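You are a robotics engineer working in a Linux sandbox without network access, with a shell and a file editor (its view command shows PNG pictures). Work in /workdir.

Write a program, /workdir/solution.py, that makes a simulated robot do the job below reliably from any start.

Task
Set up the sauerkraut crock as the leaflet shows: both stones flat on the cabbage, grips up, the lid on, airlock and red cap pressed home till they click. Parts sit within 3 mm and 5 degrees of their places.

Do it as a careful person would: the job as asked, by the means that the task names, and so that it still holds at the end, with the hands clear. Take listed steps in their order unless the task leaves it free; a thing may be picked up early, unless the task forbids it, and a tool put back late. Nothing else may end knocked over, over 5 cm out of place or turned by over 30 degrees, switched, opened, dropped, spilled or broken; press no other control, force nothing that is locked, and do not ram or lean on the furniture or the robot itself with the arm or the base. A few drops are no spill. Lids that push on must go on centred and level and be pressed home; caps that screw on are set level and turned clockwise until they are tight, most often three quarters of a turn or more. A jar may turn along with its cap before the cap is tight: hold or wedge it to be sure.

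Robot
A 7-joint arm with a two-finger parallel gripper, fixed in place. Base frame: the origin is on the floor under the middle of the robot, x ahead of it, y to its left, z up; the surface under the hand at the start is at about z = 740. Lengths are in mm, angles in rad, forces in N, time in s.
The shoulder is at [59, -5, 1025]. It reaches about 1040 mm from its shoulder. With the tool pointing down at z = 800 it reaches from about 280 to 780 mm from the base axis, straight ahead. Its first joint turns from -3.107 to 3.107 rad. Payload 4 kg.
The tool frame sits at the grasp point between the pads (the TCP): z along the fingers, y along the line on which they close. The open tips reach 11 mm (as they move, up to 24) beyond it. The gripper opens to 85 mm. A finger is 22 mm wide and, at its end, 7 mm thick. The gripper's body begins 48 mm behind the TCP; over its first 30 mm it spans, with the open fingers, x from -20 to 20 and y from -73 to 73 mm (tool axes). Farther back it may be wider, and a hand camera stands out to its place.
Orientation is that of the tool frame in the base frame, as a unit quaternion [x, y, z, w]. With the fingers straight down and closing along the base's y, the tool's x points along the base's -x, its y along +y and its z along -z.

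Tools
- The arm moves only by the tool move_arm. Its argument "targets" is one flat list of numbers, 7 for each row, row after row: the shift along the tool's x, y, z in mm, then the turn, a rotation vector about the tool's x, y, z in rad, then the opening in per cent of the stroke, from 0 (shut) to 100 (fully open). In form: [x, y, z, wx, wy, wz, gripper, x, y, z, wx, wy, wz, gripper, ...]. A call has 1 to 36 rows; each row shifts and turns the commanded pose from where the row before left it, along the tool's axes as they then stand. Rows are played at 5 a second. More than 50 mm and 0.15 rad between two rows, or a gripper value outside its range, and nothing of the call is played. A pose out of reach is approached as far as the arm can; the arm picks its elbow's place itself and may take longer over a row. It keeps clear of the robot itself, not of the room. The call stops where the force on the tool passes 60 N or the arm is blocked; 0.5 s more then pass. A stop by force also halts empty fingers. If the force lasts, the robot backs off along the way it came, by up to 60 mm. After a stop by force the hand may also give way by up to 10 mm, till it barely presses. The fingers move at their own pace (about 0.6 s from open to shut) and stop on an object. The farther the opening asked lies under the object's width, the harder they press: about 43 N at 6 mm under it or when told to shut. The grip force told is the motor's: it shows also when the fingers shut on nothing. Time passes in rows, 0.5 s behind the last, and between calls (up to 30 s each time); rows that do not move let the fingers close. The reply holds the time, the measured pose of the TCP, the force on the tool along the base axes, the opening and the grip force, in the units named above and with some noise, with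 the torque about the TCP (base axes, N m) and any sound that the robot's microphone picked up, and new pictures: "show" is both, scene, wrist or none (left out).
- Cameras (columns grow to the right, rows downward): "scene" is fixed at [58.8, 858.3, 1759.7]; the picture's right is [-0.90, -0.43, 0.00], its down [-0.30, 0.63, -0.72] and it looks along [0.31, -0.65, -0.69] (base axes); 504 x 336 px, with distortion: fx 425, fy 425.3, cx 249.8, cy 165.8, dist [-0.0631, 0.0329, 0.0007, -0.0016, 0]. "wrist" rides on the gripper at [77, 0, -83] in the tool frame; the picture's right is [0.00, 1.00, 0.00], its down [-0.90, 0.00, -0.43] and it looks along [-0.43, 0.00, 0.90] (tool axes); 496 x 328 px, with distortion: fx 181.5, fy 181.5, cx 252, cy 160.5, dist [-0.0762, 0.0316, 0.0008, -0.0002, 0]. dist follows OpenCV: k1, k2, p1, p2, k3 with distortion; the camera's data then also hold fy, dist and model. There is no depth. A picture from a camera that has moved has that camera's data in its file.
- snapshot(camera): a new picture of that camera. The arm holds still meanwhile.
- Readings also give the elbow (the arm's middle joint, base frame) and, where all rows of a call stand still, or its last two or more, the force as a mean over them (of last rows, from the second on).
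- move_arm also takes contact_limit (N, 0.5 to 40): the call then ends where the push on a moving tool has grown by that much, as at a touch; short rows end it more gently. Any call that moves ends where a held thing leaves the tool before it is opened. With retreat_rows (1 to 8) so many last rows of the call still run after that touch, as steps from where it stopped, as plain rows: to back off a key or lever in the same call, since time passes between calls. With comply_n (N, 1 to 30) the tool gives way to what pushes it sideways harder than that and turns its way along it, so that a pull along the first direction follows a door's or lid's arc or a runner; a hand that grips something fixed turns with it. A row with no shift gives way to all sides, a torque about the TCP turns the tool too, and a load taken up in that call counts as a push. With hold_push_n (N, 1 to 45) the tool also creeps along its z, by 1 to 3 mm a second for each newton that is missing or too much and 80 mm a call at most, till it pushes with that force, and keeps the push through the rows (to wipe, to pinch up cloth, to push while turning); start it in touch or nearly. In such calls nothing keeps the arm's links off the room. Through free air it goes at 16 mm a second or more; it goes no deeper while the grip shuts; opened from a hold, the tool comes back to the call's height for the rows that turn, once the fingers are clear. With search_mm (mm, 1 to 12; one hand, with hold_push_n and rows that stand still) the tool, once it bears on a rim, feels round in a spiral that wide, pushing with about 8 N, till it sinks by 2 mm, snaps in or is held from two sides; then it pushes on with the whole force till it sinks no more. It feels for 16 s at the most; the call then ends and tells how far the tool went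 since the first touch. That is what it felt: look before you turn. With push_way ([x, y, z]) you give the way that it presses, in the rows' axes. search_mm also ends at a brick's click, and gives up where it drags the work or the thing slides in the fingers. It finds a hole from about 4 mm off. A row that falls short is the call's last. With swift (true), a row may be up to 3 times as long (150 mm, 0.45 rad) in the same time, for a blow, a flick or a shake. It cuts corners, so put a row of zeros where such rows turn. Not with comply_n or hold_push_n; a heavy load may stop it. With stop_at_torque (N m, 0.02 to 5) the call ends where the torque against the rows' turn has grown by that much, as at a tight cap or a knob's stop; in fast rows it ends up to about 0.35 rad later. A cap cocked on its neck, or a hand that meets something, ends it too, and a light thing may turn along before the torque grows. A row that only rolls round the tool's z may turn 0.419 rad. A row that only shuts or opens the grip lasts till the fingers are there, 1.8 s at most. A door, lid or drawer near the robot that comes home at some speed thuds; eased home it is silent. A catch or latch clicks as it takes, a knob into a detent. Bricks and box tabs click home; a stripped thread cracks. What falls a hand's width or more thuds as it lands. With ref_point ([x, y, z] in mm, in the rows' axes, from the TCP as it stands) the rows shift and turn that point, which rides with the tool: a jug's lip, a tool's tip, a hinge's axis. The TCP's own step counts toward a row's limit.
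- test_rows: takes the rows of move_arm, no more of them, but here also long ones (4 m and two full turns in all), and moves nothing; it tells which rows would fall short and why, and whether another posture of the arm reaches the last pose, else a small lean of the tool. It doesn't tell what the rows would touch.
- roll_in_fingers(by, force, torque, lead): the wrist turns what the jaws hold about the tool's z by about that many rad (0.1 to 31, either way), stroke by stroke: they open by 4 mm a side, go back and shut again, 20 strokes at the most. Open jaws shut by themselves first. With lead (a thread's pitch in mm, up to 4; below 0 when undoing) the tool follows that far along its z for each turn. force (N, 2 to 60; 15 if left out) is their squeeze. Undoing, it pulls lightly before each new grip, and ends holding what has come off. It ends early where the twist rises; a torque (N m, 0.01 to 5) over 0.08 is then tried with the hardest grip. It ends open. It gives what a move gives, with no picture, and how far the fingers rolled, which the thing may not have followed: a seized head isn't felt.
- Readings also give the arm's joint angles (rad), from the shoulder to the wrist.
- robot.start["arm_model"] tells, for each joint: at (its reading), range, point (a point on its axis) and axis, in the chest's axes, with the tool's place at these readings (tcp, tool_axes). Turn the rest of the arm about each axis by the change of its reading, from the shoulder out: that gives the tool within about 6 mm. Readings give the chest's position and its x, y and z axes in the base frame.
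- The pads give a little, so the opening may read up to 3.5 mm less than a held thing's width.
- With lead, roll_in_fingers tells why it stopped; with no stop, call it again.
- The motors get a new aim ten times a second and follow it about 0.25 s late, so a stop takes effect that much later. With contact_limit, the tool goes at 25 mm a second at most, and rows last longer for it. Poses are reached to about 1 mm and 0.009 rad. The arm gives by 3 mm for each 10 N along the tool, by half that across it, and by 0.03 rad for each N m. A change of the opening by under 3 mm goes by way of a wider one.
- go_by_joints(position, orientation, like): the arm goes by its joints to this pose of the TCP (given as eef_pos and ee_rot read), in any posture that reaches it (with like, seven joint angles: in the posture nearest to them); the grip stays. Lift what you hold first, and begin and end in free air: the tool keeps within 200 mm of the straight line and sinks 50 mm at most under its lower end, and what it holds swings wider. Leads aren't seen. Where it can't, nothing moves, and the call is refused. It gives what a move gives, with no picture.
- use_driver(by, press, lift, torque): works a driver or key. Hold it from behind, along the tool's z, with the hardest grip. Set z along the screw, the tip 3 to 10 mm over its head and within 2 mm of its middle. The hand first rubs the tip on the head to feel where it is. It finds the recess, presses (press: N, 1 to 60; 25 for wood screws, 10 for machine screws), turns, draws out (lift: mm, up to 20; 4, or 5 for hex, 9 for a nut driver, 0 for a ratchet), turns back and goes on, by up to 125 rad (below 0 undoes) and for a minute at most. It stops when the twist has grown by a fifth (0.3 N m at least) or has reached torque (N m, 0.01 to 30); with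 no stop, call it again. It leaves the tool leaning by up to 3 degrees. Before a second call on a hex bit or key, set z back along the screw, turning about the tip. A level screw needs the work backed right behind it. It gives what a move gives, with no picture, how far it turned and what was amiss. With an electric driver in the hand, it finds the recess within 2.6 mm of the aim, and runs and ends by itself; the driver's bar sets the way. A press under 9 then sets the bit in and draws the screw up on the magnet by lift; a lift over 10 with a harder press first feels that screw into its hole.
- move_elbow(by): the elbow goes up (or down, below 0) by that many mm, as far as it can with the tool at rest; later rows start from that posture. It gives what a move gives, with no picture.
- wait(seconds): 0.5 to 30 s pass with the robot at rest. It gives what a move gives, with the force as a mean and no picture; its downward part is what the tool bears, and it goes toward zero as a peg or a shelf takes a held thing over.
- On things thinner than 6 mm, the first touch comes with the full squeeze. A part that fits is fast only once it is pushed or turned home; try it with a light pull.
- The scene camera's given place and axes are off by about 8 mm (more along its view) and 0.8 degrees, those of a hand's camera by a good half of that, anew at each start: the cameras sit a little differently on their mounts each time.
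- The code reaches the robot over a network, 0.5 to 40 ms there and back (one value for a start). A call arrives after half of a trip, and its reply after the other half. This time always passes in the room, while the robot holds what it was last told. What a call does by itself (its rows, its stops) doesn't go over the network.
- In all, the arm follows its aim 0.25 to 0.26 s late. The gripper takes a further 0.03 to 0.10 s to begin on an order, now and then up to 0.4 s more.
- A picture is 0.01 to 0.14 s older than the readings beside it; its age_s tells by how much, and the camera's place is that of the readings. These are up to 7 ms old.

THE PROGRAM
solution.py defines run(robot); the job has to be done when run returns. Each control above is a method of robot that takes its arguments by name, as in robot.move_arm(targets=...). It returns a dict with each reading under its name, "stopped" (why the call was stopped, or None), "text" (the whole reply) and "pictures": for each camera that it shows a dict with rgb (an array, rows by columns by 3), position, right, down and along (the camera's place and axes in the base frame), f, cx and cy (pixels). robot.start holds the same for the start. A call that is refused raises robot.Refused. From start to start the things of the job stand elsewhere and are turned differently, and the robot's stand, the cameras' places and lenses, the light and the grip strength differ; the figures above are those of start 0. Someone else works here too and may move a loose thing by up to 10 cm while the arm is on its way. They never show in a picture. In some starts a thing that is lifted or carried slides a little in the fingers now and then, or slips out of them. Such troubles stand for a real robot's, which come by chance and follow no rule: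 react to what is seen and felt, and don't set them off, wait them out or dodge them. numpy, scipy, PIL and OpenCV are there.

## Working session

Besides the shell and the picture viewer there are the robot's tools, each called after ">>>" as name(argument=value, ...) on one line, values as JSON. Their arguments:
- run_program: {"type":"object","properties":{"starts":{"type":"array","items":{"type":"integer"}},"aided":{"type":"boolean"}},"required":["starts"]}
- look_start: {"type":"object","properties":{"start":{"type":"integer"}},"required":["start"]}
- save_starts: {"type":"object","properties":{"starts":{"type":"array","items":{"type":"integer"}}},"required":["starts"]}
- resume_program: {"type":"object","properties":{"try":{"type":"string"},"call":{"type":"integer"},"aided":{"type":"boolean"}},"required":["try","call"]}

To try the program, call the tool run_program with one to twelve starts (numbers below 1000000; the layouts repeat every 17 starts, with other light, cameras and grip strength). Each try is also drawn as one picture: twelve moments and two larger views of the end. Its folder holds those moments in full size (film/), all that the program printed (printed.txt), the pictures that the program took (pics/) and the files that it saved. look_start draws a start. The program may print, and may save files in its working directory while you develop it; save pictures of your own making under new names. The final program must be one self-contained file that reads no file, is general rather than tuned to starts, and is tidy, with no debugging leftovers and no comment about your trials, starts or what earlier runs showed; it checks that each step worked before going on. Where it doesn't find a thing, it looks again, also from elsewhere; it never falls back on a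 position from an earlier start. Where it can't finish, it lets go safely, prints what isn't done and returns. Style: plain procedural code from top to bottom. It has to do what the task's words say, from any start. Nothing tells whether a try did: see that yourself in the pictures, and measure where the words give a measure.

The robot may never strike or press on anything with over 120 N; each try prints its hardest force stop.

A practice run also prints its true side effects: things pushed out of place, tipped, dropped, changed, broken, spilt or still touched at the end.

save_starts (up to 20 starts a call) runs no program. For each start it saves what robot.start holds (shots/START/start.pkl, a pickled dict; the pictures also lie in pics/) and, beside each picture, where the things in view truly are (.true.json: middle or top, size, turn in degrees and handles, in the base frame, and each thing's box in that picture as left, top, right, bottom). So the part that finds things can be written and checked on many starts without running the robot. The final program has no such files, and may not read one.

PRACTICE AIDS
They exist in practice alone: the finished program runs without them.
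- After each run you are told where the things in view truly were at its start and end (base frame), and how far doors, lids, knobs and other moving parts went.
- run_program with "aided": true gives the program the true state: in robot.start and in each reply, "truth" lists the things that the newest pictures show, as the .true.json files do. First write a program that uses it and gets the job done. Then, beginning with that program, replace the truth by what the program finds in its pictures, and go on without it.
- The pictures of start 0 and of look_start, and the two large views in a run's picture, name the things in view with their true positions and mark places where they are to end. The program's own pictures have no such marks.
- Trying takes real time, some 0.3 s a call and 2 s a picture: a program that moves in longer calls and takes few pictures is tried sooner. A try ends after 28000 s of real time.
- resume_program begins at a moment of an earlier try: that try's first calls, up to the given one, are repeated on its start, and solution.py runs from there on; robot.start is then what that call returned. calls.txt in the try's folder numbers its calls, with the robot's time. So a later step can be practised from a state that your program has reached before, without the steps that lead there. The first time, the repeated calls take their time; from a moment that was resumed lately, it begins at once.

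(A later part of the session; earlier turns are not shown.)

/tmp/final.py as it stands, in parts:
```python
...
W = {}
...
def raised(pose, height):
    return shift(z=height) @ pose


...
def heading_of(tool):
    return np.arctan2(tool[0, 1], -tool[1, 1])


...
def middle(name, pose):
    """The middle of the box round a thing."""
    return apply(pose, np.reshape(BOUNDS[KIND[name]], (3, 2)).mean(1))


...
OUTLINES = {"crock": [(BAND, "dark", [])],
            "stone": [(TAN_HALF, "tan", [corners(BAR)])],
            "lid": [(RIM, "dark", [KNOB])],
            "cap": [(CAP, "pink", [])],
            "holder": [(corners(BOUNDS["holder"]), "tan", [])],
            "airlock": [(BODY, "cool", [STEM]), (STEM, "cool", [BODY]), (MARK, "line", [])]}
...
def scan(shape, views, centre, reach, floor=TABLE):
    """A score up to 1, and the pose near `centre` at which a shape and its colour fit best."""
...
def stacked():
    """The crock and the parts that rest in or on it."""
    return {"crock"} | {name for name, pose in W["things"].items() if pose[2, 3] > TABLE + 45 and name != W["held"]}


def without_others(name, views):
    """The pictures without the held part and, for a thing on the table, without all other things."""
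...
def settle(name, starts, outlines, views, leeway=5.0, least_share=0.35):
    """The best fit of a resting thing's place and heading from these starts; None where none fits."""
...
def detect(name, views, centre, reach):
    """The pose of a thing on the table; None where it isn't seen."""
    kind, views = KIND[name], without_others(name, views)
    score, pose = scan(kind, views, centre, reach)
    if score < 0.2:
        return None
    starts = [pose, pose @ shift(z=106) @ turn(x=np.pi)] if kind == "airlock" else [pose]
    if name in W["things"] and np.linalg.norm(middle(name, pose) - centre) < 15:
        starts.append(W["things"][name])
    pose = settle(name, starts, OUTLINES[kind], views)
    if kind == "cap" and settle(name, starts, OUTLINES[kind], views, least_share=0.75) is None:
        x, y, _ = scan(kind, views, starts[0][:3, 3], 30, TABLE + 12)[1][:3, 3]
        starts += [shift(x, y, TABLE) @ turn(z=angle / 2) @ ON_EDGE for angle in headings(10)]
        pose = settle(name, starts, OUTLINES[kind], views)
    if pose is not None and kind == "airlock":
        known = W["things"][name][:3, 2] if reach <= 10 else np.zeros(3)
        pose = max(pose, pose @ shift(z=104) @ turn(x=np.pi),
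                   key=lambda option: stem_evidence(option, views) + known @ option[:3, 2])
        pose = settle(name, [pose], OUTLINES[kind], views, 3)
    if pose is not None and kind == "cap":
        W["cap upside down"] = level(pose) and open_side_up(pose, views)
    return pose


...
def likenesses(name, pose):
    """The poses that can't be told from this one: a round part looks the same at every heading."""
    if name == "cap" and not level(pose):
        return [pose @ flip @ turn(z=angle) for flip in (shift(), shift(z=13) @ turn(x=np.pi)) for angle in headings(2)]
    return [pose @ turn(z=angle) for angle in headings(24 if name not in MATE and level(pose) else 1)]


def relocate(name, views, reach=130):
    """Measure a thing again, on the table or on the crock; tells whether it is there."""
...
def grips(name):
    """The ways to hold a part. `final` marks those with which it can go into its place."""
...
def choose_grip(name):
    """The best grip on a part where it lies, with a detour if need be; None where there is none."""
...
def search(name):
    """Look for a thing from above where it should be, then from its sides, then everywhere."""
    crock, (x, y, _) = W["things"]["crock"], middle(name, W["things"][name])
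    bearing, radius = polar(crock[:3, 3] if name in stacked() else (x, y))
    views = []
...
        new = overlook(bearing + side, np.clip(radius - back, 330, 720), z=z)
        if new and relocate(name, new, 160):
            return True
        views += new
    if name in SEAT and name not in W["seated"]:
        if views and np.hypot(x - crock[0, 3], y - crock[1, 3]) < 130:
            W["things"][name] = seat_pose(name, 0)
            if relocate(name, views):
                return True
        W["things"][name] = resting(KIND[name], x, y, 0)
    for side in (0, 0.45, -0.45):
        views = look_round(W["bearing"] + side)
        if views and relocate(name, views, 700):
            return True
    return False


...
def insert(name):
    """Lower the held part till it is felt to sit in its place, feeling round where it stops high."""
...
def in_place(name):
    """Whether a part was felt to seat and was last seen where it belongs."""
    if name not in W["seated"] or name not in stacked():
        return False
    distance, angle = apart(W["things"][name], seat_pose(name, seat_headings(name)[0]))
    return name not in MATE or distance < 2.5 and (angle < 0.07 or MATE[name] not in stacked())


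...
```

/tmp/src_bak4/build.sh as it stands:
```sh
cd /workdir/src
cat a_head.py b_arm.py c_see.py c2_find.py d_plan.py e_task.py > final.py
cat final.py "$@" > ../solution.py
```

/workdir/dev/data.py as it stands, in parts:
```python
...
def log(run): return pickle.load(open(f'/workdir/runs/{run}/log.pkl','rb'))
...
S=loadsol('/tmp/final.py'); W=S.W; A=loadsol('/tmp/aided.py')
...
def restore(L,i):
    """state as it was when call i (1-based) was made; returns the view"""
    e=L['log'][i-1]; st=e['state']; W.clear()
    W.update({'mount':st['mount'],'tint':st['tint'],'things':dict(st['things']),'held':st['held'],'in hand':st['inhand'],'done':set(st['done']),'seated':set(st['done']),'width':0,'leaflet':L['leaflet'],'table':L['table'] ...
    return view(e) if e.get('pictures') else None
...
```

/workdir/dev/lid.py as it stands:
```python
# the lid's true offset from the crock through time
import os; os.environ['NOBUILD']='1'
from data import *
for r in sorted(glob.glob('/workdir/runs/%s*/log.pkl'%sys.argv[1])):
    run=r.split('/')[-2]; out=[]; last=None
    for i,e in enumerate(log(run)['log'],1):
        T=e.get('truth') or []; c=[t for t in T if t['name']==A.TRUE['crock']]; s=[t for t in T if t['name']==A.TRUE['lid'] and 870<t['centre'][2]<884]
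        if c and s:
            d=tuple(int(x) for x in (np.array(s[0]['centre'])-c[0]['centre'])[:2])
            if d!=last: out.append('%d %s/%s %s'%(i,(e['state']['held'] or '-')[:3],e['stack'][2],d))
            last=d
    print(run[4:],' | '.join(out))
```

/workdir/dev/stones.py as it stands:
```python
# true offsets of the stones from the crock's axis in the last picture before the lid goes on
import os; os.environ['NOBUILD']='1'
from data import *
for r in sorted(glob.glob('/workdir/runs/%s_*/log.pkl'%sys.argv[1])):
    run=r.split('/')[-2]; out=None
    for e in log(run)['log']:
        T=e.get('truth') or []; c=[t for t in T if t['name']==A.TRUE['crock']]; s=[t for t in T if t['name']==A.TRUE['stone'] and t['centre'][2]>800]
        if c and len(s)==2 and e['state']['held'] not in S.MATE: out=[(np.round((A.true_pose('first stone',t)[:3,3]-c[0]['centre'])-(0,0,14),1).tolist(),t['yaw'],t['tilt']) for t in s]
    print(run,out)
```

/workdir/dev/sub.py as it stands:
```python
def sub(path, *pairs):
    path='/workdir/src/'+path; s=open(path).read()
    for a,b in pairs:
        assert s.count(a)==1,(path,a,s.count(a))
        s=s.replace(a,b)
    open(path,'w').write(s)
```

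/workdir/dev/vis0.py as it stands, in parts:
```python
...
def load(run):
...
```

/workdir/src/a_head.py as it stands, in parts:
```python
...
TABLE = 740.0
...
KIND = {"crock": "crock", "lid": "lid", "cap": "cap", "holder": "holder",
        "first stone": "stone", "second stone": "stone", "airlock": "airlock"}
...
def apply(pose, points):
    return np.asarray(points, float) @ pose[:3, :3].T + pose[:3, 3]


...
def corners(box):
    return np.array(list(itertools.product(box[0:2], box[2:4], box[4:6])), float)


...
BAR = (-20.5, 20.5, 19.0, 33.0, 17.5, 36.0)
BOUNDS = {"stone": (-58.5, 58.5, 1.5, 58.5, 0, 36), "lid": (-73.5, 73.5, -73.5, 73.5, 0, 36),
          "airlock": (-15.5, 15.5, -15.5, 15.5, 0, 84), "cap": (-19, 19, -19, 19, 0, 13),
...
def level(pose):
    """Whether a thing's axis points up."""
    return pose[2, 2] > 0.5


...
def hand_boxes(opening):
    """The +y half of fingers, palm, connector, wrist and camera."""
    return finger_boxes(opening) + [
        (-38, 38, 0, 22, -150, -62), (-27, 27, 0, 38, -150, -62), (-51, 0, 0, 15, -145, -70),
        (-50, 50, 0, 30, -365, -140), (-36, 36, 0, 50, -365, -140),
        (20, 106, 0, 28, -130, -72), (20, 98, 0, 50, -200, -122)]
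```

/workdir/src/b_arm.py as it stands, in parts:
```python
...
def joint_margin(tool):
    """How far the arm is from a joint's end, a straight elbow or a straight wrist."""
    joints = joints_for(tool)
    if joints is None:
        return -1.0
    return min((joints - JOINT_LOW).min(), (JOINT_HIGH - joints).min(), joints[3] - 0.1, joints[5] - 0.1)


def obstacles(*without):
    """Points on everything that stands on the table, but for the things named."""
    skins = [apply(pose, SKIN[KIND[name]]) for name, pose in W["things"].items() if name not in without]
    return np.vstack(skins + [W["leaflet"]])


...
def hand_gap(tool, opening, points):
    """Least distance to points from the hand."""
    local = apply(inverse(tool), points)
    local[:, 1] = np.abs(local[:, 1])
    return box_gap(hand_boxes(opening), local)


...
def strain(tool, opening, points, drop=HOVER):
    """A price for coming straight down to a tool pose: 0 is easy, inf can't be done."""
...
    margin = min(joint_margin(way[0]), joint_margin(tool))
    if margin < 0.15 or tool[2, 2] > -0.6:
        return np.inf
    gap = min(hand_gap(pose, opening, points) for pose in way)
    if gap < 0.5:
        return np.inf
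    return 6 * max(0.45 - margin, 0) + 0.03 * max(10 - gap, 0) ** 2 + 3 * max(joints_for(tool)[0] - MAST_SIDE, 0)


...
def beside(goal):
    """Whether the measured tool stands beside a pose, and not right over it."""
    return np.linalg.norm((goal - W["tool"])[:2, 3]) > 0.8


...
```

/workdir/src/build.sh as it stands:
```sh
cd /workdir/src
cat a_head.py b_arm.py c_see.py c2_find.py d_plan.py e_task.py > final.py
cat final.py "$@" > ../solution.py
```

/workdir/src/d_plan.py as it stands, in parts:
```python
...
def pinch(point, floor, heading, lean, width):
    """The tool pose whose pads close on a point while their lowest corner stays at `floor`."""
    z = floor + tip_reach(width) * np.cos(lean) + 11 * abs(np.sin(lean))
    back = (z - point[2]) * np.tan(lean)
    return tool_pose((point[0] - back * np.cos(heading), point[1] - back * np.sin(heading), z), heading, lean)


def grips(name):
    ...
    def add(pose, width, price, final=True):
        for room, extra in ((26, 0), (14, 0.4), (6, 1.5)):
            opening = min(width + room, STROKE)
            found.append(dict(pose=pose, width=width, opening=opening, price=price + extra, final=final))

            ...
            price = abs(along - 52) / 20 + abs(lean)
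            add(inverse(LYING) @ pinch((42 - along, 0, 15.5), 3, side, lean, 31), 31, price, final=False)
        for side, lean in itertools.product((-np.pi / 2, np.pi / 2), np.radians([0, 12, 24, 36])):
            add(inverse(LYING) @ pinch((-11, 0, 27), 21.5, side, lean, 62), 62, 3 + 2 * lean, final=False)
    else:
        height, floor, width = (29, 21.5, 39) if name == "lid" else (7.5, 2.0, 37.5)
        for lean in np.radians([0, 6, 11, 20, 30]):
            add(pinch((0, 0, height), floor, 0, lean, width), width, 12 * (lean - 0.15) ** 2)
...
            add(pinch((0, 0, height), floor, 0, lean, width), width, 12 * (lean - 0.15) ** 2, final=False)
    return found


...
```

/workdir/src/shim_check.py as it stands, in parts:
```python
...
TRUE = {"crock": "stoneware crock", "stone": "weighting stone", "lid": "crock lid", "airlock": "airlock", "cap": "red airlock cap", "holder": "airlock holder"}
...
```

```bash
cd /workdir/dev; python3 - <<'E'
from sub import sub
sub('b_arm.py',
('''    """Whether the measured tool stands beside a pose, and not right over it."""
    return np.linalg.norm((goal - W["tool"])[:2, 3]) > 0.8
''','''    """Whether the held part's foot stands beside where this tool pose would put it, and not right over it."""
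    return np.linalg.norm(((goal - W["tool"]) @ W["in hand"])[:2, 3]) > 0.8
'''))
sub('e_task.py',
('distance < 2.5 and (angle < 0.07 or','distance < 2.2 and (angle < 0.06 or'),
('''        if new and relocate(name, new, 160):
            return True
        views += new
''','''        # A single slanting picture can't tell a flat cap from one on its edge.
        if new and (name != "cap" or name in stacked()) and relocate(name, new, 160):
            return True
        views += new
    if views and relocate(name, views, 160):
        return True
'''))
E
cat resume.py; cd ..; sh src/build.sh shim_log.py shim_check.py; cp src/final.py /tmp/final.py; cat > /tmp/v2.py <<'E'
import os; os.environ['NOBUILD']='1'
import sys; sys.path.insert(0,'/workdir/dev')
from data import *
L=log('029_start103')
for ids in ((197,200,203),(206,209,211,214,217,220),(197,),(206,),(236,)):
    V=[restore(L,i) for i in ids]; W['bearing']=-.3
    ok=S.relocate('cap',V,160); P=W['things']['cap']
    print(ids,ok,S.middle('cap',P)-(544,-232,759) if ok else '',np.round(P[:3,2]*10),W.get('cap upside down'))
    if len(ids)>1:
        W["work area"]=S.ConvexHull([S.middle(n,p)[:2] for n,p in L['log'][30]['state']['things'].items()],qhull_options='QJ').equations
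        g=S.choose_grip('cap'); print(g and (g['price'],g['opening'],(g['like']@g['pose'])[:3,2:].T,S.middle('cap',g['detour'])))
        pts=S.obstacles('cap')
        for g in S.grips('cap')[::3]:
            for like in S.likenesses('cap',P):
                t=like@g['pose']
                if t[2,2]<-.6: print('  ',np.round(t[:3,2],2),'head %.1f'%S.heading_of(t),'margin %.2f %.2f'%(S.joint_margin(t),S.joint_margin(S.raised(t,70))),'gap',[round(S.hand_gap(S.raised(t,h),50,pts),1) for h in (0,12,35,70)])
E
python3 /tmp/v2.py
```

```text
# resume.py RUN CALL : writes src/shim_resume.py, which takes the program's state at that call in place of the survey
import os; os.environ['NOBUILD']='1'
from data import *
import base64,zlib
L=log(sys.argv[1]); i=int(sys.argv[2]); st=L['log'][i]['state']; sc=L['start']['pictures']['scene']
first=[e['state']['things'] for e in L['log'] if 'survey' not in e['stack']][0]
from scipy.spatial import ConvexHull
m='/tmp/mount_%s.pkl'%sys.argv[1]
D={'things':st['things'],'mount':pickle.load(open(m,'rb'))[1] if os.path.exists(m) else st['mount'],'tint':st['tint'],'leaflet':L['leaflet'],'table':L['table'],'split':st['split'],'seated':set(st['done']),
   'bearing':S.polar(sc['position']+sc['along']*(740-sc['position'][2])/sc['along'][2])[0],'work area':ConvexHull([S.middle(n,p)[:2] for n,p in first.items()]).equations,'asked':st['asked']}
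open('/workdir/src/shim_resume.py','w').write('''
import base64, zlib
def survey():
    W.update(pickle.loads(zlib.decompress(base64.b64decode(%r))))
    name = [n for n in SEAT if n not in W['seated']][0]
    rise(30); search(name)
def choose_split(): pass
_set = set_in_place
def set_in_place(name): return name in W['seated'] or _set(name)
'''%base64.b64encode(zlib.compress(pickle.dumps(D))).decode())
print(D['seated'],{n:S.middle(n,p).round().tolist() for n,p in D['things'].items()})
(197, 200, 203) True [ 2.5 -0.2 -0.2] [-10.   1.   0.] False
(np.float64(3.60538033703297), 63.5, array([[   0.8,   -0. ,   -0.6],
       [ 527.1, -231.1,  774.2]]), array([ 486.5, -172.2,  746.5]))
   [ 0.8 -0.  -0.6] head 3.1 margin 0.25 0.24 gap [np.float64(1.9), np.float64(2.9), np.float64(2.0), np.float64(2.2)]
   [-0.8  0.  -0.6] head -0.1 margin -1.00 -1.00 gap [np.float64(0.0), np.float64(0.0), np.float64(0.0), np.float64(0.0)]
   [ 0.7 -0.  -0.7] head 3.1 margin 0.31 0.32 gap [np.float64(2.0), np.float64(2.5), np.float64(2.3), np.float64(2.6)]
   [-0.7  0.  -0.7] head -0.1 margin -1.00 -1.00 gap [np.float64(0.0), np.float64(0.0), np.float64(0.0), np.float64(0.0)]
   [ 0.7 -0.  -0.7] head -0.1 margin -0.09 0.12 gap [np.float64(1.9), np.float64(3.0), np.float64(2.0), np.float64(2.3)]
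   [-0.7  0.  -0.7] head 3.1 margin -1.00 -1.00 gap [np.float64(0.0), np.float64(0.0), np.float64(0.0), np.float64(0.0)]
   [ 0.8 -0.1 -0.6] head -0.1 margin -0.03 0.02 gap [np.float64(1.9), np.float64(2.8), np.float64(2.0), np.float64(2.2)]
   [-0.8  0.1 -0.6] head 3.1 margin -1.00 -1.00 gap [np.float64(0.0), np.float64(0.0), np.float64(0.0), np.float64(0.0)]
(206, 209, 211, 214, 217, 220) True [ 2.5  0.2 -0.2] [-10.   0.   0.] False
(np.float64(3.60538033703297), 63.5, array([[   0.8,   -0. ,   -0.6],
       [ 527.1, -231.2,  774.2]]), array([ 486.5, -171.8,  746.5]))
   [ 0.8 -0.  -0.6] head 3.1 margin 0.26 0.25 gap [np.float64(1.0), np.float64(2.2), np.float64(1.2), np.float64(1.6)]
   [-0.8  0.  -0.6] head -0.0 margin -1.00 -1.00 gap [np.float64(0.0), np.float64(0.0), np.float64(0.0), np.float64(0.0)]
   [ 0.7 -0.  -0.7] head 3.1 margin 0.32 0.34 gap [np.float64(1.3), np.float64(1.8), np.float64(1.6), np.float64(2.0)]
   [-0.7  0.  -0.7] head -0.0 margin -1.00 -1.00 gap [np.float64(0.0), np.float64(0.0), np.float64(0.0), np.float64(0.0)]
   [ 0.7 -0.  -0.7] head -0.0 margin -0.08 0.15 gap [np.float64(1.0), np.float64(2.3), np.float64(1.3), np.float64(1.6)]
   [-0.7  0.  -0.7] head 3.1 margin -1.00 -1.00 gap [np.float64(0.0), np.float64(0.0), np.float64(0.0), np.float64(0.0)]
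   [ 0.8 -0.  -0.6] head -0.0 margin -0.04 0.04 gap [np.float64(1.1), np.float64(2.1), np.float64(1.2), np.float64(1.5)]
   [-0.8  0.  -0.6] head 3.1 margin -1.00 -1.00 gap [np.float64(0.0), np.float64(0.0), np.float64(0.0), np.float64(0.0)]
(197,) True [ 12.6  -0.4 -12.5] [ 0.  0. 10.] False
(206,) True [ 12.8  -4.6 -12.5] [ 0.  0. 10.] False
(236,) True [ 13.6  -4.5 -12.5] [ 0.  0. 10.] False
```

```bash
cd /workdir/dev; python3 - <<'E'
from sub import sub
sub('a_head.py',
('''BOUNDS = {''','''CAMERA = (20, 106, 0, 28, -130, -72)
BOUNDS = {'''),
('''        (20, 106, 0, 28, -130, -72), (20, 98,''','''        CAMERA, (20, 98,'''))
sub('b_arm.py',
('''    if margin < 0.15 or tool[2, 2] > -0.6:
''','''    if margin < 0.15 or tool[2, 2] > -0.6 or apply(tool, corners(CAMERA))[:, 2].min() < TABLE + 3:
'''))
sub('d_plan.py',
('''        for lean in np.radians([-24, -12, 40, 48] + [-42, -38] * (name == "cap")):
            add(pinch((0, 0, height), floor, 0, lean, width), width, 12 * (lean - 0.15) ** 2, final=False)
''','''        for lean, higher in itertools.product(np.radians([-42, -24, -12, 40, 48]), (0, 3)):
            price = 12 * (lean - 0.15) ** 2 + higher / 3
            add(pinch((0, 0, height), floor + higher, 0, lean, width), width, price, final=False)
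'''))
sub('c2_find.py',
('''    kind, views = KIND[name], without_others(name, views)
    score, pose = scan(kind, views, centre, reach)
''','''    kind, views = KIND[name], without_others(name, views)
    if kind == "cap" and name in W["things"] and not level(W["things"][name]):
        pose = settle(name, [W["things"][name]], OUTLINES[kind], views, 3, 0.7)
        if pose is not None:
            return pose
    score, pose = scan(kind, views, centre, reach)
'''))
E
cd ..; sh src/build.sh; cp src/final.py /tmp/final.py; python3 /tmp/v2.py | head -2; cd dev; python3 resume.py 029_start103 194; cd ..; sh src/build.sh shim_log.py shim_check.py shim_resume.py; sed -n 190,198p runs/029_start103/calls.txt
```

```text
(197, 200, 203) True [ 2.5 -0.2 -0.2] [-10.   1.   0.] False
(np.float64(5.6761334748167185), 63.5, array([[   0.7,   -0. ,   -0.7],
{'lid', 'first stone', 'airlock', 'second stone'} {'crock': [625.0, -246.0, 804.0], 'lid': [625.0, -246.0, 879.0], 'cap': [442.0, -226.0, 746.0], 'holder': [551.0, 196.0, 756.0], 'first stone': [638.0, -221.0, 836.0], 'second stone': [612.0, -272.0, 836.0], 'airlock': [625.0, -247.0, 917.0]}
190 354.8 s move_arm
191 356.3 s move_arm
192 357.5 s wait
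193 361.2 s move_arm
194 362.7 s move_arm
195 366.4 s move_arm
196 367.7 s move_arm
197 368.4 s move_arm
198 372.5 s move_arm
```

>>> resume_program(try="029_start103", call=194, aided=true)

```text
start 103: the program ran to its end; ended at 611 s after 99 calls; force stops 0; side effects: none; picture: runs/030_start103/film.png
truly, at the start (base frame, mm): stoneware crock middle [626.0, -247.0, 804.0], turned -70.0 degrees; weighting stone middle [740.0, 200.0, 758.0], turned -76.0 degrees; weighting stone middle [624.0, -418.0, 758.0], turned -37.0 degrees; crock lid middle [602.0, -2.0, 758.0], turned -135.0 degrees; airlock middle [434.0, 17.0, 756.0], turned 124.0 degrees; red airlock cap middle [402.0, -220.0, 746.0], turned -87.0 degrees
truly, at the end (base frame, mm): stoneware crock middle [626.0, -247.0, 804.0], turned -70.0 degrees; crock lid middle [625.0, -247.0, 879.0], turned -168.0 degrees; airlock middle [625.0, -247.0, 917.0], turned 4.0 degrees; red airlock cap middle [625.0, -247.0, 956.0], turned -51.0 degrees; airlock holder middle [550.0, 195.0, 756.0], turned -90.0 degrees; leaflet middle [857.0, -248.0, 873.0], turned -85.0 degrees
  see 10 cap True moved 105 err [ 2.3 -0.  -0.2]
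  see 39 cap True moved 1 err [ 2.6  0.1 -1.8]
  hand 55 cap [-1.7  0.7  2.1] tilt 5
Not in place: first stone
END done ['airlock', 'cap', 'first stone', 'lid', 'second stone'] t 611.2 calls 99 pics 19 cpu 49
```

```bash
cd /workdir/dev; cat > drops2.py <<'E'
import os; os.environ['NOBUILD']='1'
from data import *
n=0; picks={}
for r in sorted(glob.glob('/workdir/runs/0[2-9][0-9]_*/log.pkl')):
    run=r.split('/')[-2]
    if run[:3] in('021','024','030'): continue
    L=pickle.load(open(r,'rb'))['log']; n+=1; g=None
    for i,e in enumerate(L):
        if e['stack'][:2]==['fingers','grasp']: g=i
        h=e['state']['held']
        if h and e['opening']<5 and g is not None and 'crock' in e['state']['things']:
            c=e['state']['things']['crock'][:3,3]; P=np.array([x['eef_pos'] for x in L[g:i+1]])
            nxt=[t for x in L[i:] if x.get('pictures') for t in x.get('truth') or [] if t['name']==A.TRUE[S.KIND[h]]]
            t=min(nxt[:2] if h in S.MATE else nxt[:1],key=lambda t:np.linalg.norm(np.array(t['centre'][:2])-P[-1,:2])) if nxt else None
            print(run[4:],h[:6],'dt %.1f'%(e['time_s']-L[g]['time_s']),'up %.0f'%(P[-1,2]-P[0,2]),'across %.0f'%np.linalg.norm(P[-1,:2]-P[0,:2]),'to crock %.0f'%np.linalg.norm(P[-1,:2]-c[:2]),e['stack'][1:3],t and ('moved %.0f'%np.linalg.norm(np.array(t['centre'][:2])-P[-1,:2]),t['tilt']))
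print(n,'runs')
E
python3 drops2.py
```

```text
start39 lid dt 2.0 up 70 across 1 to crock 195 ['rise', 'pick'] ('moved 2', 0)
start53 lid dt 2.4 up 69 across 1 to crock 245 ['rise', 'pick'] ('moved 6', 0)
start53 airloc dt 5.2 up 155 across 0 to crock 485 ['travel', 'hover'] ('moved 77', 90)
start54 airloc dt 4.7 up 205 across 2 to crock 280 ['travel', 'hover'] ('moved 97', 90)
start61 first  dt 1.6 up 70 across 1 to crock 218 ['rise', 'pick'] ('moved 4', 0)
start61 first  dt 2.0 up 71 across 0 to crock 224 ['rise', 'pick'] ('moved 6', 0)
start61 first  dt 1.5 up 71 across 2 to crock 223 ['rise', 'pick'] ('moved 5', 0)
start65 second dt 1.7 up 70 across 0 to crock 202 ['rise', 'pick'] ('moved 2', 0)
start66 lid dt 1.5 up 70 across 2 to crock 267 ['rise', 'pick'] ('moved 3', 0)
start66 airloc dt 1.6 up 72 across 3 to crock 281 ['rise', 'pick'] ('moved 43', 90)
start68 first  dt 11.3 up 110 across 172 to crock 26 ['feel', 'lower'] ('moved 2', 0)
start68 airloc dt 10.2 up 201 across 84 to crock 410 ['travel', 'hover'] ('moved 72', 90)
start68 airloc dt 3.7 up 140 across 1 to crock 374 ['travel', 'hover'] ('moved 16', 90)
start71 first  dt 2.0 up 70 across 1 to crock 218 ['rise', 'pick'] ('moved 5', 0)
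start73 first  dt 1.5 up 71 across 0 to crock 400 ['rise', 'pick'] ('moved 2', 0)
start73 first  dt 1.5 up 71 across 0 to crock 401 ['rise', 'pick'] ('moved 4', 0)
start73 lid dt 2.0 up 69 across 3 to crock 197 ['rise', 'pick'] ('moved 5', 0)
start76 lid dt 3.7 up 126 across 1 to crock 234 ['travel', 'hover'] ('moved 11', 0)
start80 airloc dt 1.5 up 71 across 1 to crock 300 ['rise', 'pick'] ('moved 70', 90)
start87 airloc dt 9.6 up 216 across 249 to crock 245 ['travel', 'hover'] ('moved 252', 90)
start115 cap dt 5.7 up 218 across 19 to crock 228 ['travel', 'hover'] ('moved 104', 180)
start93 first  dt 1.5 up 70 across 2 to crock 191 ['rise', 'pick'] ('moved 13', 0)
start96 second dt 3.5 up 110 across 1 to crock 217 ['travel', 'hover'] ('moved 10', 0)
start100 first  dt 15.3 up 144 across 257 to crock 26 ['feel', 'lower'] ('moved 4', 0)
start101 first  dt 1.6 up 70 across 0 to crock 189 ['rise', 'pick'] ('moved 4', 0)
start103 cap dt 7.5 up 264 across 78 to crock 147 ['travel', 'hover'] ('moved 54', 0)
start103 cap dt 6.4 up 266 across 15 to crock 183 ['travel', 'hover'] ('moved 100', 90)
start104 airloc dt 2.0 up 71 across 1 to crock 450 ['rise', 'pick'] ('moved 15', 90)
start95 second dt 2.8 up 70 across 2 to crock 272 ['rise', 'pick'] ('moved 1', 0)
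60 runs
```

```bash
cd /workdir; sh src/build.sh shim_log.py shim_check.py; cp src/final.py /tmp/final.py; awk 'length>120{print FILENAME":"FNR": "length}' src/final.py
```

```text
(no output)
```

>>> run_program(starts=[106,107,108,109,110,111,112,113,114,116,117,118], aided=true)

```text
start 106: the program ran to its end; ended at 344 s after 176 calls; force stops 0; side effects: none; picture: runs/031_start106/film.png
truly, at the start (base frame, mm): stoneware crock middle [662.0, -17.0, 804.0], turned 83.0 degrees; weighting stone middle [408.0, 182.0, 758.0], turned 16.0 degrees; weighting stone middle [515.0, -207.0, 758.0], turned -97.0 degrees; crock lid middle [734.0, 319.0, 758.0], turned 92.0 degrees; airlock middle [562.0, 152.0, 756.0], turned -49.0 degrees; red airlock cap middle [466.0, -32.0, 746.0], turned -95.0 degrees
truly, at the end (base frame, mm): stoneware crock middle [662.0, -17.0, 804.0], turned 83.0 degrees; crock lid middle [661.0, -18.0, 879.0], turned 62.0 degrees; airlock middle [661.0, -18.0, 917.0], turned 174.0 degrees; red airlock cap middle [661.0, -18.0, 956.0], turned 175.0 degrees; leaflet middle [920.0, -43.0, 873.0], turned -101.0 degrees
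The crock is set up.
END done ['airlock', 'cap', 'first stone', 'lid', 'second stone'] t 344.1 calls 176 pics 33 cpu 23

start 107: the program ran to its end; ended at 400 s after 203 calls; force stops 0; side effects: none; picture: runs/031_start107/film.png
truly, at the start (base frame, mm): stoneware crock middle [664.0, -126.0, 804.0], turned -6.0 degrees; weighting stone middle [457.0, 213.0, 758.0], turned -105.0 degrees; weighting stone middle [463.0, -259.0, 758.0], turned 115.0 degrees; crock lid middle [668.0, 69.0, 758.0], turned -1.0 degrees; airlock middle [776.0, 217.0, 756.0], turned -142.0 degrees; red airlock cap middle [800.0, -117.0, 746.0], turned 145.0 degrees; airlock holder middle [655.0, 276.0, 756.0], turned -75.0 degrees
truly, at the end (base frame, mm): stoneware crock middle [664.0, -126.0, 804.0], turned -6.0 degrees; crock lid middle [665.0, -125.0, 879.0], turned -15.0 degrees; airlock middle [665.0, -125.0, 917.0], turned -79.0 degrees; red airlock cap middle [665.0, -125.0, 956.0], turned 160.0 degrees
  see 154 airlock True moved 10 err [ 0.2  1.6 -0.5]
The crock is set up.
END done ['airlock', 'cap', 'first stone', 'lid', 'second stone'] t 399.8 calls 203 pics 36 cpu 26

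start 108: the program ran to its end; ended at 333 s after 160 calls; force stops 0; side effects: none; picture: runs/031_start108/film.png
truly, at the start (base frame, mm): stoneware crock middle [664.0, -145.0, 804.0], turned 158.0 degrees; weighting stone middle [435.0, -43.0, 758.0], turned -164.0 degrees; weighting stone middle [743.0, -357.0, 758.0], turned 66.0 degrees; crock lid middle [701.0, 89.0, 758.0], turned -86.0 degrees; airlock middle [527.0, 206.0, 756.0], turned 131.0 degrees; red airlock cap middle [472.0, -296.0, 746.0], turned -1.0 degrees
truly, at the end (base frame, mm): stoneware crock middle [664.0, -145.0, 804.0], turned 158.0 degrees; crock lid middle [664.0, -145.0, 879.0], turned -116.0 degrees; airlock middle [664.0, -145.0, 917.0], turned -11.0 degrees; red airlock cap middle [664.0, -145.0, 956.0], turned -16.0 degrees; airlock holder middle [565.0, 144.0, 756.0], turned -93.0 degrees
  hand 104 airlock [ 1.   0.3 -1.6] tilt 90
The crock is set up.
END done ['airlock', 'cap', 'first stone', 'lid', 'second stone'] t 332.5 calls 160 pics 33 cpu 23

start 109: the program ran to its end; ended at 351 s after 177 calls; force stops 0; side effects: none; picture: runs/031_start109/film.png
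truly, at the start (base frame, mm): stoneware crock middle [708.0, -128.0, 804.0], turned -119.0 degrees; weighting stone middle [458.0, -43.0, 758.0], turned 47.0 degrees; weighting stone middle [524.0, -242.0, 758.0], turned 129.0 degrees; crock lid middle [525.0, 133.0, 758.0], turned -18.0 degrees; airlock middle [797.0, 192.0, 756.0], turned 113.0 degrees; red airlock cap middle [768.0, -323.0, 746.0], turned 55.0 degrees
truly, at the end (base frame, mm): stoneware crock middle [708.0, -128.0, 804.0], turned -119.0 degrees; crock lid middle [708.0, -130.0, 879.0], turned -91.0 degrees; airlock middle [708.0, -130.0, 917.0], turned 165.0 degrees; red airlock cap middle [708.0, -130.0, 956.0], turned 69.0 degrees; airlock holder middle [687.0, 164.0, 756.0], turned -55.0 degrees
The crock is set up.
END done ['airlock', 'cap', 'first stone', 'lid', 'second stone'] t 351.1 calls 177 pics 33 cpu 22

start 110: the program ran to its end; ended at 358 s after 190 calls; force stops 0; side effects: none; picture: runs/031_start110/film.png
truly, at the start (base frame, mm): stoneware crock middle [538.0, 478.0, 804.0], turned -44.0 degrees; weighting stone middle [352.0, 426.0, 758.0], turned 132.0 degrees; weighting stone middle [675.0, 246.0, 758.0], turned 29.0 degrees; crock lid middle [494.0, 716.0, 758.0], turned -44.0 degrees; airlock middle [353.0, 637.0, 756.0], turned -144.0 degrees; red airlock cap middle [696.0, 519.0, 746.0], turned -110.0 degrees
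truly, at the end (base frame, mm): stoneware crock middle [538.0, 478.0, 804.0], turned -44.0 degrees; crock lid middle [537.0, 477.0, 879.0], turned -60.0 degrees; airlock middle [537.0, 477.0, 917.0], turned -172.0 degrees; red airlock cap middle [537.0, 477.0, 956.0], turned -111.0 degrees
  see 95 lid False moved 0 err [24.9 52.7  0. ]
  see 98 lid True moved 50 err [6.8 6.  0. ]
  see 101 lid True moved 9 err [0.4 0.3 0. ]
The crock is set up.
END done ['airlock', 'cap', 'first stone', 'lid', 'second stone'] t 358.4 calls 190 pics 36 cpu 20

start 111: the program ran to its end; ended at 291 s after 145 calls; force stops 0; side effects: none; picture: runs/031_start111/film.png
truly, at the start (base frame, mm): stoneware crock middle [584.0, -77.0, 804.0], turned 100.0 degrees; weighting stone middle [754.0, 100.0, 758.0], turned -31.0 degrees; weighting stone middle [756.0, -200.0, 758.0], turned 56.0 degrees; crock lid middle [764.0, 322.0, 758.0], turned -22.0 degrees; airlock middle [505.0, 308.0, 756.0], turned -179.0 degrees; red airlock cap middle [586.0, -221.0, 746.0], turned -61.0 degrees; airlock holder middle [600.0, 345.0, 756.0], turned -90.0 degrees
truly, at the end (base frame, mm): stoneware crock middle [584.0, -77.0, 804.0], turned 100.0 degrees; crock lid middle [583.0, -79.0, 879.0], turned -81.0 degrees; airlock middle [583.0, -79.0, 917.0], turned 166.0 degrees; red airlock cap middle [583.0, -79.0, 956.0], turned -31.0 degrees; airlock holder middle [600.0, 345.0, 756.0], turned -90.0 degrees
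  see 25 first stone False moved 0 err [-55.   32.5   0. ]
  see 27 first stone True moved 66 err [ 1.4 -0.9  0. ]
The crock is set up.
END done ['airlock', 'cap', 'first stone', 'lid', 'second stone'] t 291.2 calls 145 pics 32 cpu 19

start 112: the program ran to its end; ended at 308 s after 158 calls; force stops 0; side effects: none; picture: runs/031_start112/film.png
truly, at the start (base frame, mm): stoneware crock middle [608.0, 65.0, 804.0], turned 87.0 degrees; weighting stone middle [482.0, 240.0, 758.0], turned -165.0 degrees; weighting stone middle [693.0, -189.0, 758.0], turned 14.0 degrees; crock lid middle [676.0, 251.0, 758.0], turned 11.0 degrees; airlock middle [505.0, 527.0, 756.0], turned -83.0 degrees; red airlock cap middle [521.0, -82.0, 746.0], turned -76.0 degrees
truly, at the end (base frame, mm): stoneware crock middle [609.0, 65.0, 804.0], turned 87.0 degrees; crock lid middle [607.0, 63.0, 879.0], turned -1.0 degrees; airlock middle [607.0, 63.0, 917.0], turned 180.0 degrees; red airlock cap middle [607.0, 63.0, 956.0], turned -2.0 degrees
The crock is set up.
END done ['airlock', 'cap', 'first stone', 'lid', 'second stone'] t 308.4 calls 158 pics 29 cpu 19

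start 113: the program ran to its end; ended at 338 s after 158 calls; force stops 0; side effects: none; picture: runs/031_start113/film.png
truly, at the start (base frame, mm): stoneware crock middle [560.0, 288.0, 804.0], turned -129.0 degrees; weighting stone middle [338.0, 409.0, 758.0], turned -118.0 degrees; weighting stone middle [723.0, 433.0, 758.0], turned 109.0 degrees; crock lid middle [467.0, 593.0, 758.0], turned 52.0 degrees; airlock middle [226.0, 686.0, 756.0], turned 108.0 degrees; red airlock cap middle [578.0, 466.0, 746.0], turned 148.0 degrees
truly, at the end (base frame, mm): stoneware crock middle [560.0, 288.0, 804.0], turned -129.0 degrees; crock lid middle [560.0, 288.0, 879.0], turned 22.0 degrees; airlock middle [560.0, 288.0, 917.0], turned -163.0 degrees; red airlock cap middle [560.0, 288.0, 956.0], turned 131.0 degrees
  see 123 cap False moved 0 err [90.9  0.3  0.5]
  see 125 cap False moved 0 err [90.9  0.3  0.5]
  see 134 cap True moved 90 err [0.6 0.6 0.5]
The crock is set up.
END done ['airlock', 'cap', 'first stone', 'lid', 'second stone'] t 337.9 calls 158 pics 39 cpu 23

start 114: the program ran to its end; ended at 322 s after 164 calls; force stops 0; side effects: none; picture: runs/031_start114/film.png
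truly, at the start (base frame, mm): stoneware crock middle [538.0, 418.0, 804.0], turned 152.0 degrees; weighting stone middle [367.0, 493.0, 758.0], turned -149.0 degrees; weighting stone middle [609.0, 243.0, 758.0], turned -129.0 degrees; crock lid middle [511.0, 678.0, 758.0], turned -42.0 degrees; airlock middle [234.0, 488.0, 756.0], turned 34.0 degrees; red airlock cap middle [710.0, 373.0, 746.0], turned -73.0 degrees
truly, at the end (base frame, mm): stoneware crock middle [538.0, 418.0, 804.0], turned 152.0 degrees; crock lid middle [538.0, 417.0, 879.0], turned -60.0 degrees; airlock middle [538.0, 417.0, 917.0], turned -91.0 degrees; red airlock cap middle [538.0, 417.0, 956.0], turned -58.0 degrees; airlock holder middle [228.0, 592.0, 756.0], turned -50.0 degrees
  see 83 lid False moved 0 err [-6.3 54.1  0. ]
  see 86 lid True moved 53 err [-0.2  1.2  0. ]
  see 93 lid True moved 2 err [0.9 2.7 0. ]
The crock is set up.
END done ['airlock', 'cap', 'first stone', 'lid', 'second stone'] t 322.2 calls 164 pics 32 cpu 20

start 116: the program ran to its end; ended at 301 s after 140 calls; force stops 0; side effects: none; picture: runs/031_start116/film.png
truly, at the start (base frame, mm): stoneware crock middle [625.0, -84.0, 804.0], turned 99.0 degrees; weighting stone middle [574.0, 115.0, 758.0], turned 2.0 degrees; weighting stone middle [493.0, -309.0, 758.0], turned 98.0 degrees; crock lid middle [743.0, 193.0, 758.0], turned -90.0 degrees; airlock middle [725.0, 364.0, 756.0], turned 97.0 degrees; red airlock cap middle [744.0, 70.0, 746.0], turned -109.0 degrees
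truly, at the end (base frame, mm): stoneware crock middle [625.0, -84.0, 804.0], turned 99.0 degrees; crock lid middle [625.0, -85.0, 879.0], turned -123.0 degrees; airlock middle [625.0, -85.0, 917.0], turned 166.0 degrees; red airlock cap middle [625.0, -85.0, 956.0], turned -117.0 degrees
  hand 91 airlock [-0.  -0.3  2. ] tilt 90
  see 98 airlock True moved 10 err [-0.   1.1 -0.5]
The crock is set up.
END done ['airlock', 'cap', 'first stone', 'lid', 'second stone'] t 301.2 calls 140 pics 33 cpu 22

start 117: the program ran to its end; ended at 271 s after 123 calls; force stops 0; side effects: none; picture: runs/031_start117/film.png
truly, at the start (base frame, mm): stoneware crock middle [521.0, 307.0, 804.0], turned -42.0 degrees; weighting stone middle [411.0, 509.0, 758.0], turned 131.0 degrees; weighting stone middle [701.0, 194.0, 758.0], turned -12.0 degrees; crock lid middle [557.0, 574.0, 758.0], turned -36.0 degrees; airlock middle [298.0, 462.0, 756.0], turned -62.0 degrees; red airlock cap middle [733.0, 328.0, 746.0], turned -153.0 degrees; airlock holder middle [322.0, 598.0, 756.0], turned -45.0 degrees
truly, at the end (base frame, mm): stoneware crock middle [521.0, 307.0, 804.0], turned -42.0 degrees; crock lid middle [520.0, 306.0, 879.0], turned -50.0 degrees; airlock middle [520.0, 306.0, 917.0], turned 46.0 degrees; red airlock cap middle [520.0, 306.0, 956.0], turned -153.0 degrees; airlock holder middle [322.0, 598.0, 756.0], turned -45.0 degrees
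The crock is set up.
END done ['airlock', 'cap', 'first stone', 'lid', 'second stone'] t 270.9 calls 123 pics 29 cpu 17

start 118: the program ran to its end; ended at 322 s after 150 calls; force stops 0; side effects: none; picture: runs/031_start118/film.png
truly, at the start (base frame, mm): stoneware crock middle [473.0, -172.0, 804.0], turned 72.0 degrees; weighting stone middle [664.0, -190.0, 758.0], turned -72.0 degrees; weighting stone middle [643.0, -420.0, 758.0], turned 132.0 degrees; crock lid middle [698.0, 54.0, 758.0], turned -93.0 degrees; airlock middle [664.0, 211.0, 756.0], turned -4.0 degrees; red airlock cap middle [815.0, -166.0, 746.0], turned 45.0 degrees; airlock holder middle [600.0, 195.0, 756.0], turned -90.0 degrees
truly, at the end (base frame, mm): stoneware crock middle [473.0, -172.0, 804.0], turned 72.0 degrees; crock lid middle [472.0, -172.0, 879.0], turned -124.0 degrees; airlock middle [472.0, -172.0, 917.0], turned 148.0 degrees; red airlock cap middle [472.0, -172.0, 956.0], turned 30.0 degrees; airlock holder middle [600.0, 195.0, 756.0], turned -90.0 degrees
The crock is set up.
END done ['airlock', 'cap', 'first stone', 'lid', 'second stone'] t 321.9 calls 150 pics 33 cpu 24
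```

```bash
cd /workdir/dev; python3 stones.py 031; python3 st3.py 031 | cut -c1-130 | grep -E "start107|start110|^\["; python3 lid.py 031 | cut -c1-150; cat > trims.py <<'E'
import os; os.environ['NOBUILD']='1'
from data import *
import collections
for run in sys.argv[1:]:
    C=collections.Counter(); n=0
    for r in sorted(glob.glob('/workdir/runs/%s_*/log.pkl'%run)):
        n+=1
        for e in pickle.load(open(r,'rb'))['log']:
            if e['stack'][1]=='trim' and e['fn']=='move_arm': C[e['stack'][2],S.KIND.get(e['state']['held'])]+=1
    print(run,{k:round(v/n,1) for k,v in C.items()})
E
python3 trims.py 029 031
```

```text
031_start106 [([-0.5, -1.0, 0.0], -1.0, 0), ([0.0, 1.0, 0.0], 180.0, 0)]
031_start107 [([-0.3, -1.1, 0.0], -14.0, 0), ([1.8, -0.0, 0.0], 165.0, 0)]
031_start108 [([-1.2, 0.2, 0.0], -135.0, 0), ([0.9, 0.5, 0.0], 47.0, 0)]
031_start109 [([0.2, -2.0, 0.0], -15.0, 0), ([0.3, 0.8, 0.0], 164.0, 0)]
031_start110 [([-1.7, 1.5, 0.0], -121.0, 0), ([-0.3, -0.5, 0.0], 59.0, 0)]
031_start111 [([0.0, -1.0, 0.0], -90.0, 0), ([1.0, -1.0, 0.0], 90.0, 0)]
031_start112 [([0.0, 1.0, 0.0], 180.0, 0), ([-1.0, -1.0, 0.0], 0.0, 0)]
031_start113 [([-1.4, 0.9, 0.0], -122.0, 0), ([1.4, 0.1, 0.0], 58.0, 0)]
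031_start114 [([1.3, 1.8, 0.0], 164.0, 0), ([-0.3, -0.8, 0.0], -16.0, 0)]
031_start116 [([0.2, -1.0, 0.0], -15.0, 0), ([-0.2, 1.0, 0.0], 165.0, 0)]
031_start117 [([0.0, 2.0, 0.0], -150.0, 0), ([0.0, -1.0, 0.0], 30.0, 0)]
031_start118 [([-0.5, -2.0, 0.0], -1.0, 0), ([1.5, 1.0, 0.0], 179.0, 0)]
start107 fir r617 crock [-0.3 -0.2] tool [ 1.  -0.1] hand [ 0.8 -0.4] total [ 1.5 -0.6] measured [ 2.5 -1. ] 
start107 fir r617 crock [-0.5 -0.3] tool [-0.6 -0.1] hand [-0.6  0. ] total [-1.7 -0.5] measured [-0.1 -1.4] 
start107 sec r617 crock [ 0.5 -0.8] tool [-0.7 -0.1] hand [ 0.2 -0.2] total [ 0.  -1.1] measured [-0.3 -0.7] 
start110 fir r676 crock [ 0.2 -0.9] tool [-0.7  0.2] hand [ 1.  -0.1] total [ 0.4 -0.8] measured [-0. -1.] 
start110 sec r676 crock [-0.1  0. ] tool [-0.1  0.6] hand [-0.3 -0.5] total [-0.5  0.1] measured [-0.1  0.4] 
[-0.02 -0.54 -0.09  0.12  0.13 -0.04  0.02 -0.46  0.15 -0.64  0.14 -0.18]
[0.38 0.38 0.46 0.45 0.54 0.39 0.82 0.51 0.8  0.5  0.61 0.39]
start106 96 lid/lower (-2, 0) | 97 lid/press (-1, 0) | 140 air/lower (-1, -2) | 141 air/press (-1, -1)
start107 124 lid/lower (0, 0) | 125 lid/press (1, 0) | 172 air/lower (1, 1) | 173 air/lower (0, 1) | 174 air/press (1, 1)
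start108 85 lid/lower (1, -1) | 86 lid/press (0, -1) | 87 -/move (0, 0)
start109 102 lid/lower (-1, -1) | 103 lid/press (0, 0) | 145 air/lower (-1, -1) | 146 air/press (-1, -2) | 168 cap/lower (0, -2)
start110 115 lid/lower (0, -1) | 116 lid/press (1, -1) | 117 -/move (0, -1) | 158 air/lower (1, -1) | 180 cap/press (0, -1) | 181 cap/bed_in (-1, -1)
start111 93 lid/lower (-1, -1) | 118 air/press (-1, -2)
start112 96 lid/lower (1, -2) | 97 lid/press (0, -2) | 98 lid/bed_in (0, -1) | 127 air/lower (1, -1) | 147 cap/lower (-1, -2) | 149 cap/press (-2, -2)
start113 70 lid/lower (1, 0) | 71 lid/press (1, 1) | 148 cap/lower (-1, 0) | 149 cap/press (0, 0)
start114 103 lid/lower (-1, 1) | 104 lid/press (0, 0) | 105 -/move (0, 1) | 125 air/lower (1, -1) | 147 cap/lower (0, -1)
start116 72 lid/lower (-1, -1) | 73 lid/press (0, -1) | 74 -/move (-1, -1) | 112 air/press (0, -1)
start117 77 lid/lower (-1, 0) | 78 lid/press (-1, -1)
start118 83 lid/lower (-1, 1) | 122 air/lower (-1, 0)
029 {('insert', 'stone'): 2.0, ('bed_in', 'stone'): 1.7, ('insert', 'lid'): 1.1, ('insert', 'airlock'): 0.9, ('insert', 'cap'): 0.1}
031 {('insert', 'stone'): 2.5, ('bed_in', 'stone'): 2.2, ('insert', 'lid'): 1.2, ('insert', 'airlock'): 0.8, ('insert', 'cap'): 0.8}
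```

```bash
cd /workdir; sh src/build.sh; python3 - <<'E'
import ast
src=open('solution.py').read(); t=ast.parse(src)
for f in t.body:
    if isinstance(f,ast.FunctionDef) and f.name in('untangle','strain','without_others','detect','survey','search'):
        print(ast.get_source_segment(src,f),end='\n\n')
E
grep -n "#" solution.py | grep -v -- "-----" | cut -c1-150 | sed -n 1,40p; grep -nE "open\(|pickle|truth|import os" solution.py
```

```text
def strain(tool, opening, points, drop=HOVER):
    """A price for coming straight down to a tool pose: 0 is easy, inf can't be done."""
    way = [raised(tool, height) for height in (drop, drop / 2, 12, 0)]
    margin = min(joint_margin(way[0]), joint_margin(tool))
    if margin < 0.15 or tool[2, 2] > -0.6 or apply(tool, corners(CAMERA))[:, 2].min() < TABLE + 3:
        return np.inf
    gap = min(hand_gap(pose, opening, points) for pose in way)
    if gap < 0.5:
        return np.inf
    return 6 * max(0.45 - margin, 0) + 0.03 * max(10 - gap, 0) ** 2 + 3 * max(joints_for(tool)[0] - MAST_SIDE, 0)

def untangle(here):
    """Rise and bring the arm into a plain posture: where it is if `here` allows, or else toward the front."""
    rise(max(1090 - W["aim"][2, 3], 10))
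    bearings = np.clip(W["bearing"], -1, 1) * np.array([1, 0.5, 0])
    goals = [tool_pose(from_polar(bearing, 480, 1090), bearing, 0.3) for bearing in bearings]
    for goal in [W["aim"]] + goals if here else goals:
        if go_by_joints(goal):
            break

def without_others(name, views):
    """The pictures without the held part and, for a thing on the table, without all other things."""
    clouds = {other: apply(pose, SKIN[KIND[other]]) for other, pose in W["things"].items()
              if other not in (name, W["held"])}
    # The red cap shows well in front of the crock's pale foot.
    if name == "cap" and "crock" in clouds:
        clouds["crock"] = clouds["crock"][clouds["crock"][:, 2] > TABLE + 70]
    clouds = [] if name in stacked() else [*clouds.values(), W["leaflet"]]
    if W["held"]:
        return [screened(view, clouds + [apply(view["tool"] @ W["in hand"], SKIN[KIND[W["held"]]])]) for view in views]
    return [screened(view, clouds) for view in views]

def detect(name, views, centre, reach):
    """The pose of a thing on the table; None where it isn't seen."""
    kind, views = KIND[name], without_others(name, views)
    if kind == "cap" and name in W["things"] and not level(W["things"][name]):
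        pose = settle(name, [W["things"][name]], OUTLINES[kind], views, 3, 0.7)
        if pose is not None:
            return pose
    score, pose = scan(kind, views, centre, reach)
    if score < 0.2:
        return None
    starts = [pose, pose @ shift(z=106) @ turn(x=np.pi)] if kind == "airlock" else [pose]
    if name in W["things"] and np.linalg.norm(middle(name, pose) - centre) < 15:
        starts.append(W["things"][name])
    pose = settle(name, starts, OUTLINES[kind], views)
    if kind == "cap" and settle(name, starts, OUTLINES[kind], views, least_share=0.75) is None:
        x, y, _ = scan(kind, views, starts[0][:3, 3], 30, TABLE + 12)[1][:3, 3]
        starts += [shift(x, y, TABLE) @ turn(z=angle / 2) @ ON_EDGE for angle in headings(10)]
        pose = settle(name, starts, OUTLINES[kind], views)
    if pose is not None and kind == "airlock":
        known = W["things"][name][:3, 2] if reach <= 10 else np.zeros(3)
        pose = max(pose, pose @ shift(z=104) @ turn(x=np.pi),
                   key=lambda option: stem_evidence(option, views) + known @ option[:3, 2])
        pose = settle(name, [pose], OUTLINES[kind], views, 3)
    if pose is not None and kind == "cap":
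        W["cap upside down"] = level(pose) and open_side_up(pose, views)
    return pose

def survey():
    """Look over the table where the scene camera points, and find everything."""
    scene = W["robot"].start["pictures"]["scene"]
    aim = scene["position"] + scene["along"] * (TABLE - scene["position"][2]) / scene["along"][2]
    W["bearing"] = polar(aim)[0]
    fingers(STROKE)
    untangle(here=False)
    views = []
    for side in (0, 0.45, -0.45):
        views += look_round(W["bearing"] + side)
        if len(views) < 3:
            continue
        calibrate(views)
        W["table"] = find_table(views)
        find_things(views, [name for name in KIND if name not in W["things"]])
        if len(W["things"]) == len(KIND):
            break
    for _ in range(2 if W["things"] else 0):
        refine_mount([(without_others(name, views), OUTLINES[KIND[name]], pose)
                      for name, pose in W["things"].items() if name not in ("airlock", "holder")])
        for name, pose in W["things"].items():
            better = settle(name, [pose], OUTLINES[KIND[name]], without_others(name, views))
            W["things"][name] = pose if better is None else better

def search(name):
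    """Look for a thing from above where it should be, then from its sides, then everywhere."""
    crock, (x, y, _) = W["things"]["crock"], middle(name, W["things"][name])
    bearing, radius = polar(crock[:3, 3] if name in stacked() else (x, y))
    views = []
    for side, back, z in ((0, 28, highest(stacked()) + 80), (0.25, 140, 1060), (-0.25, 140, 1060)):
        new = overlook(bearing + side, np.clip(radius - back, 330, 720), z=z)
        # A single slanting picture can't tell a flat cap from one on its edge.
        if new and (name != "cap" or name in stacked()) and relocate(name, new, 160):
            return True
        views += new
    if views and relocate(name, views, 160):
        return True
    if name in SEAT and name not in W["seated"]:
        if views and np.hypot(x - crock[0, 3], y - crock[1, 3]) < 130:
            W["things"][name] = seat_pose(name, 0)
            if relocate(name, views):
                return True
        W["things"][name] = resting(KIND[name], x, y, 0)
    for side in (0, 0.45, -0.45):
        views = look_round(W["bearing"] + side)
        if views and relocate(name, views, 700):
            return True
    return False

24:# Beyond this angle of the first joint, the elbow has to swing round the robot's own mast.
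28:# Width, depth and height of the leaflet's sloping face.
33:# What each part sits on, and how far above that thing's origin.
38:# All that the program knows about the robot and the room; run() fills it.
39:#   tool, aim: the measured and the commanded tool pose; opening, asked: the same for the fingers
40:#   held, width, in hand: the part in the fingers, its width there and its pose in the tool frame
41:#   things: each thing's pose as last seen; seated: the parts that were felt or heard to seat
42:#   bearing, table, work area, leaflet: where the work lies; split: the line between the stones
43:#   mount, pads, tint: the hand camera's calibration
165:# The airlock's frame when it lies with its middle over the origin and its stem along x.
167:# The cap's frame when it stands on its edge there.
467:# Where the hand camera sits in the tool frame, by design; calibrate() corrects it.
749:# The colour class of each shape, the height at which it shows best, and its number of headings.
765:# The outlines by which the parts are measured on the crock.
770:# Where they show their colour there.
772:# The outlines by which they are measured between the fingers.
853:    # The red cap shows well in front of the crock's pale foot.
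1257:        # A single slanting picture can't tell a flat cap from one on its edge.
1449:    # The airlock and the cap count as seated only by their click.
1525:        # One stone can nudge the other, so both are looked at again before the lid hides them.
```

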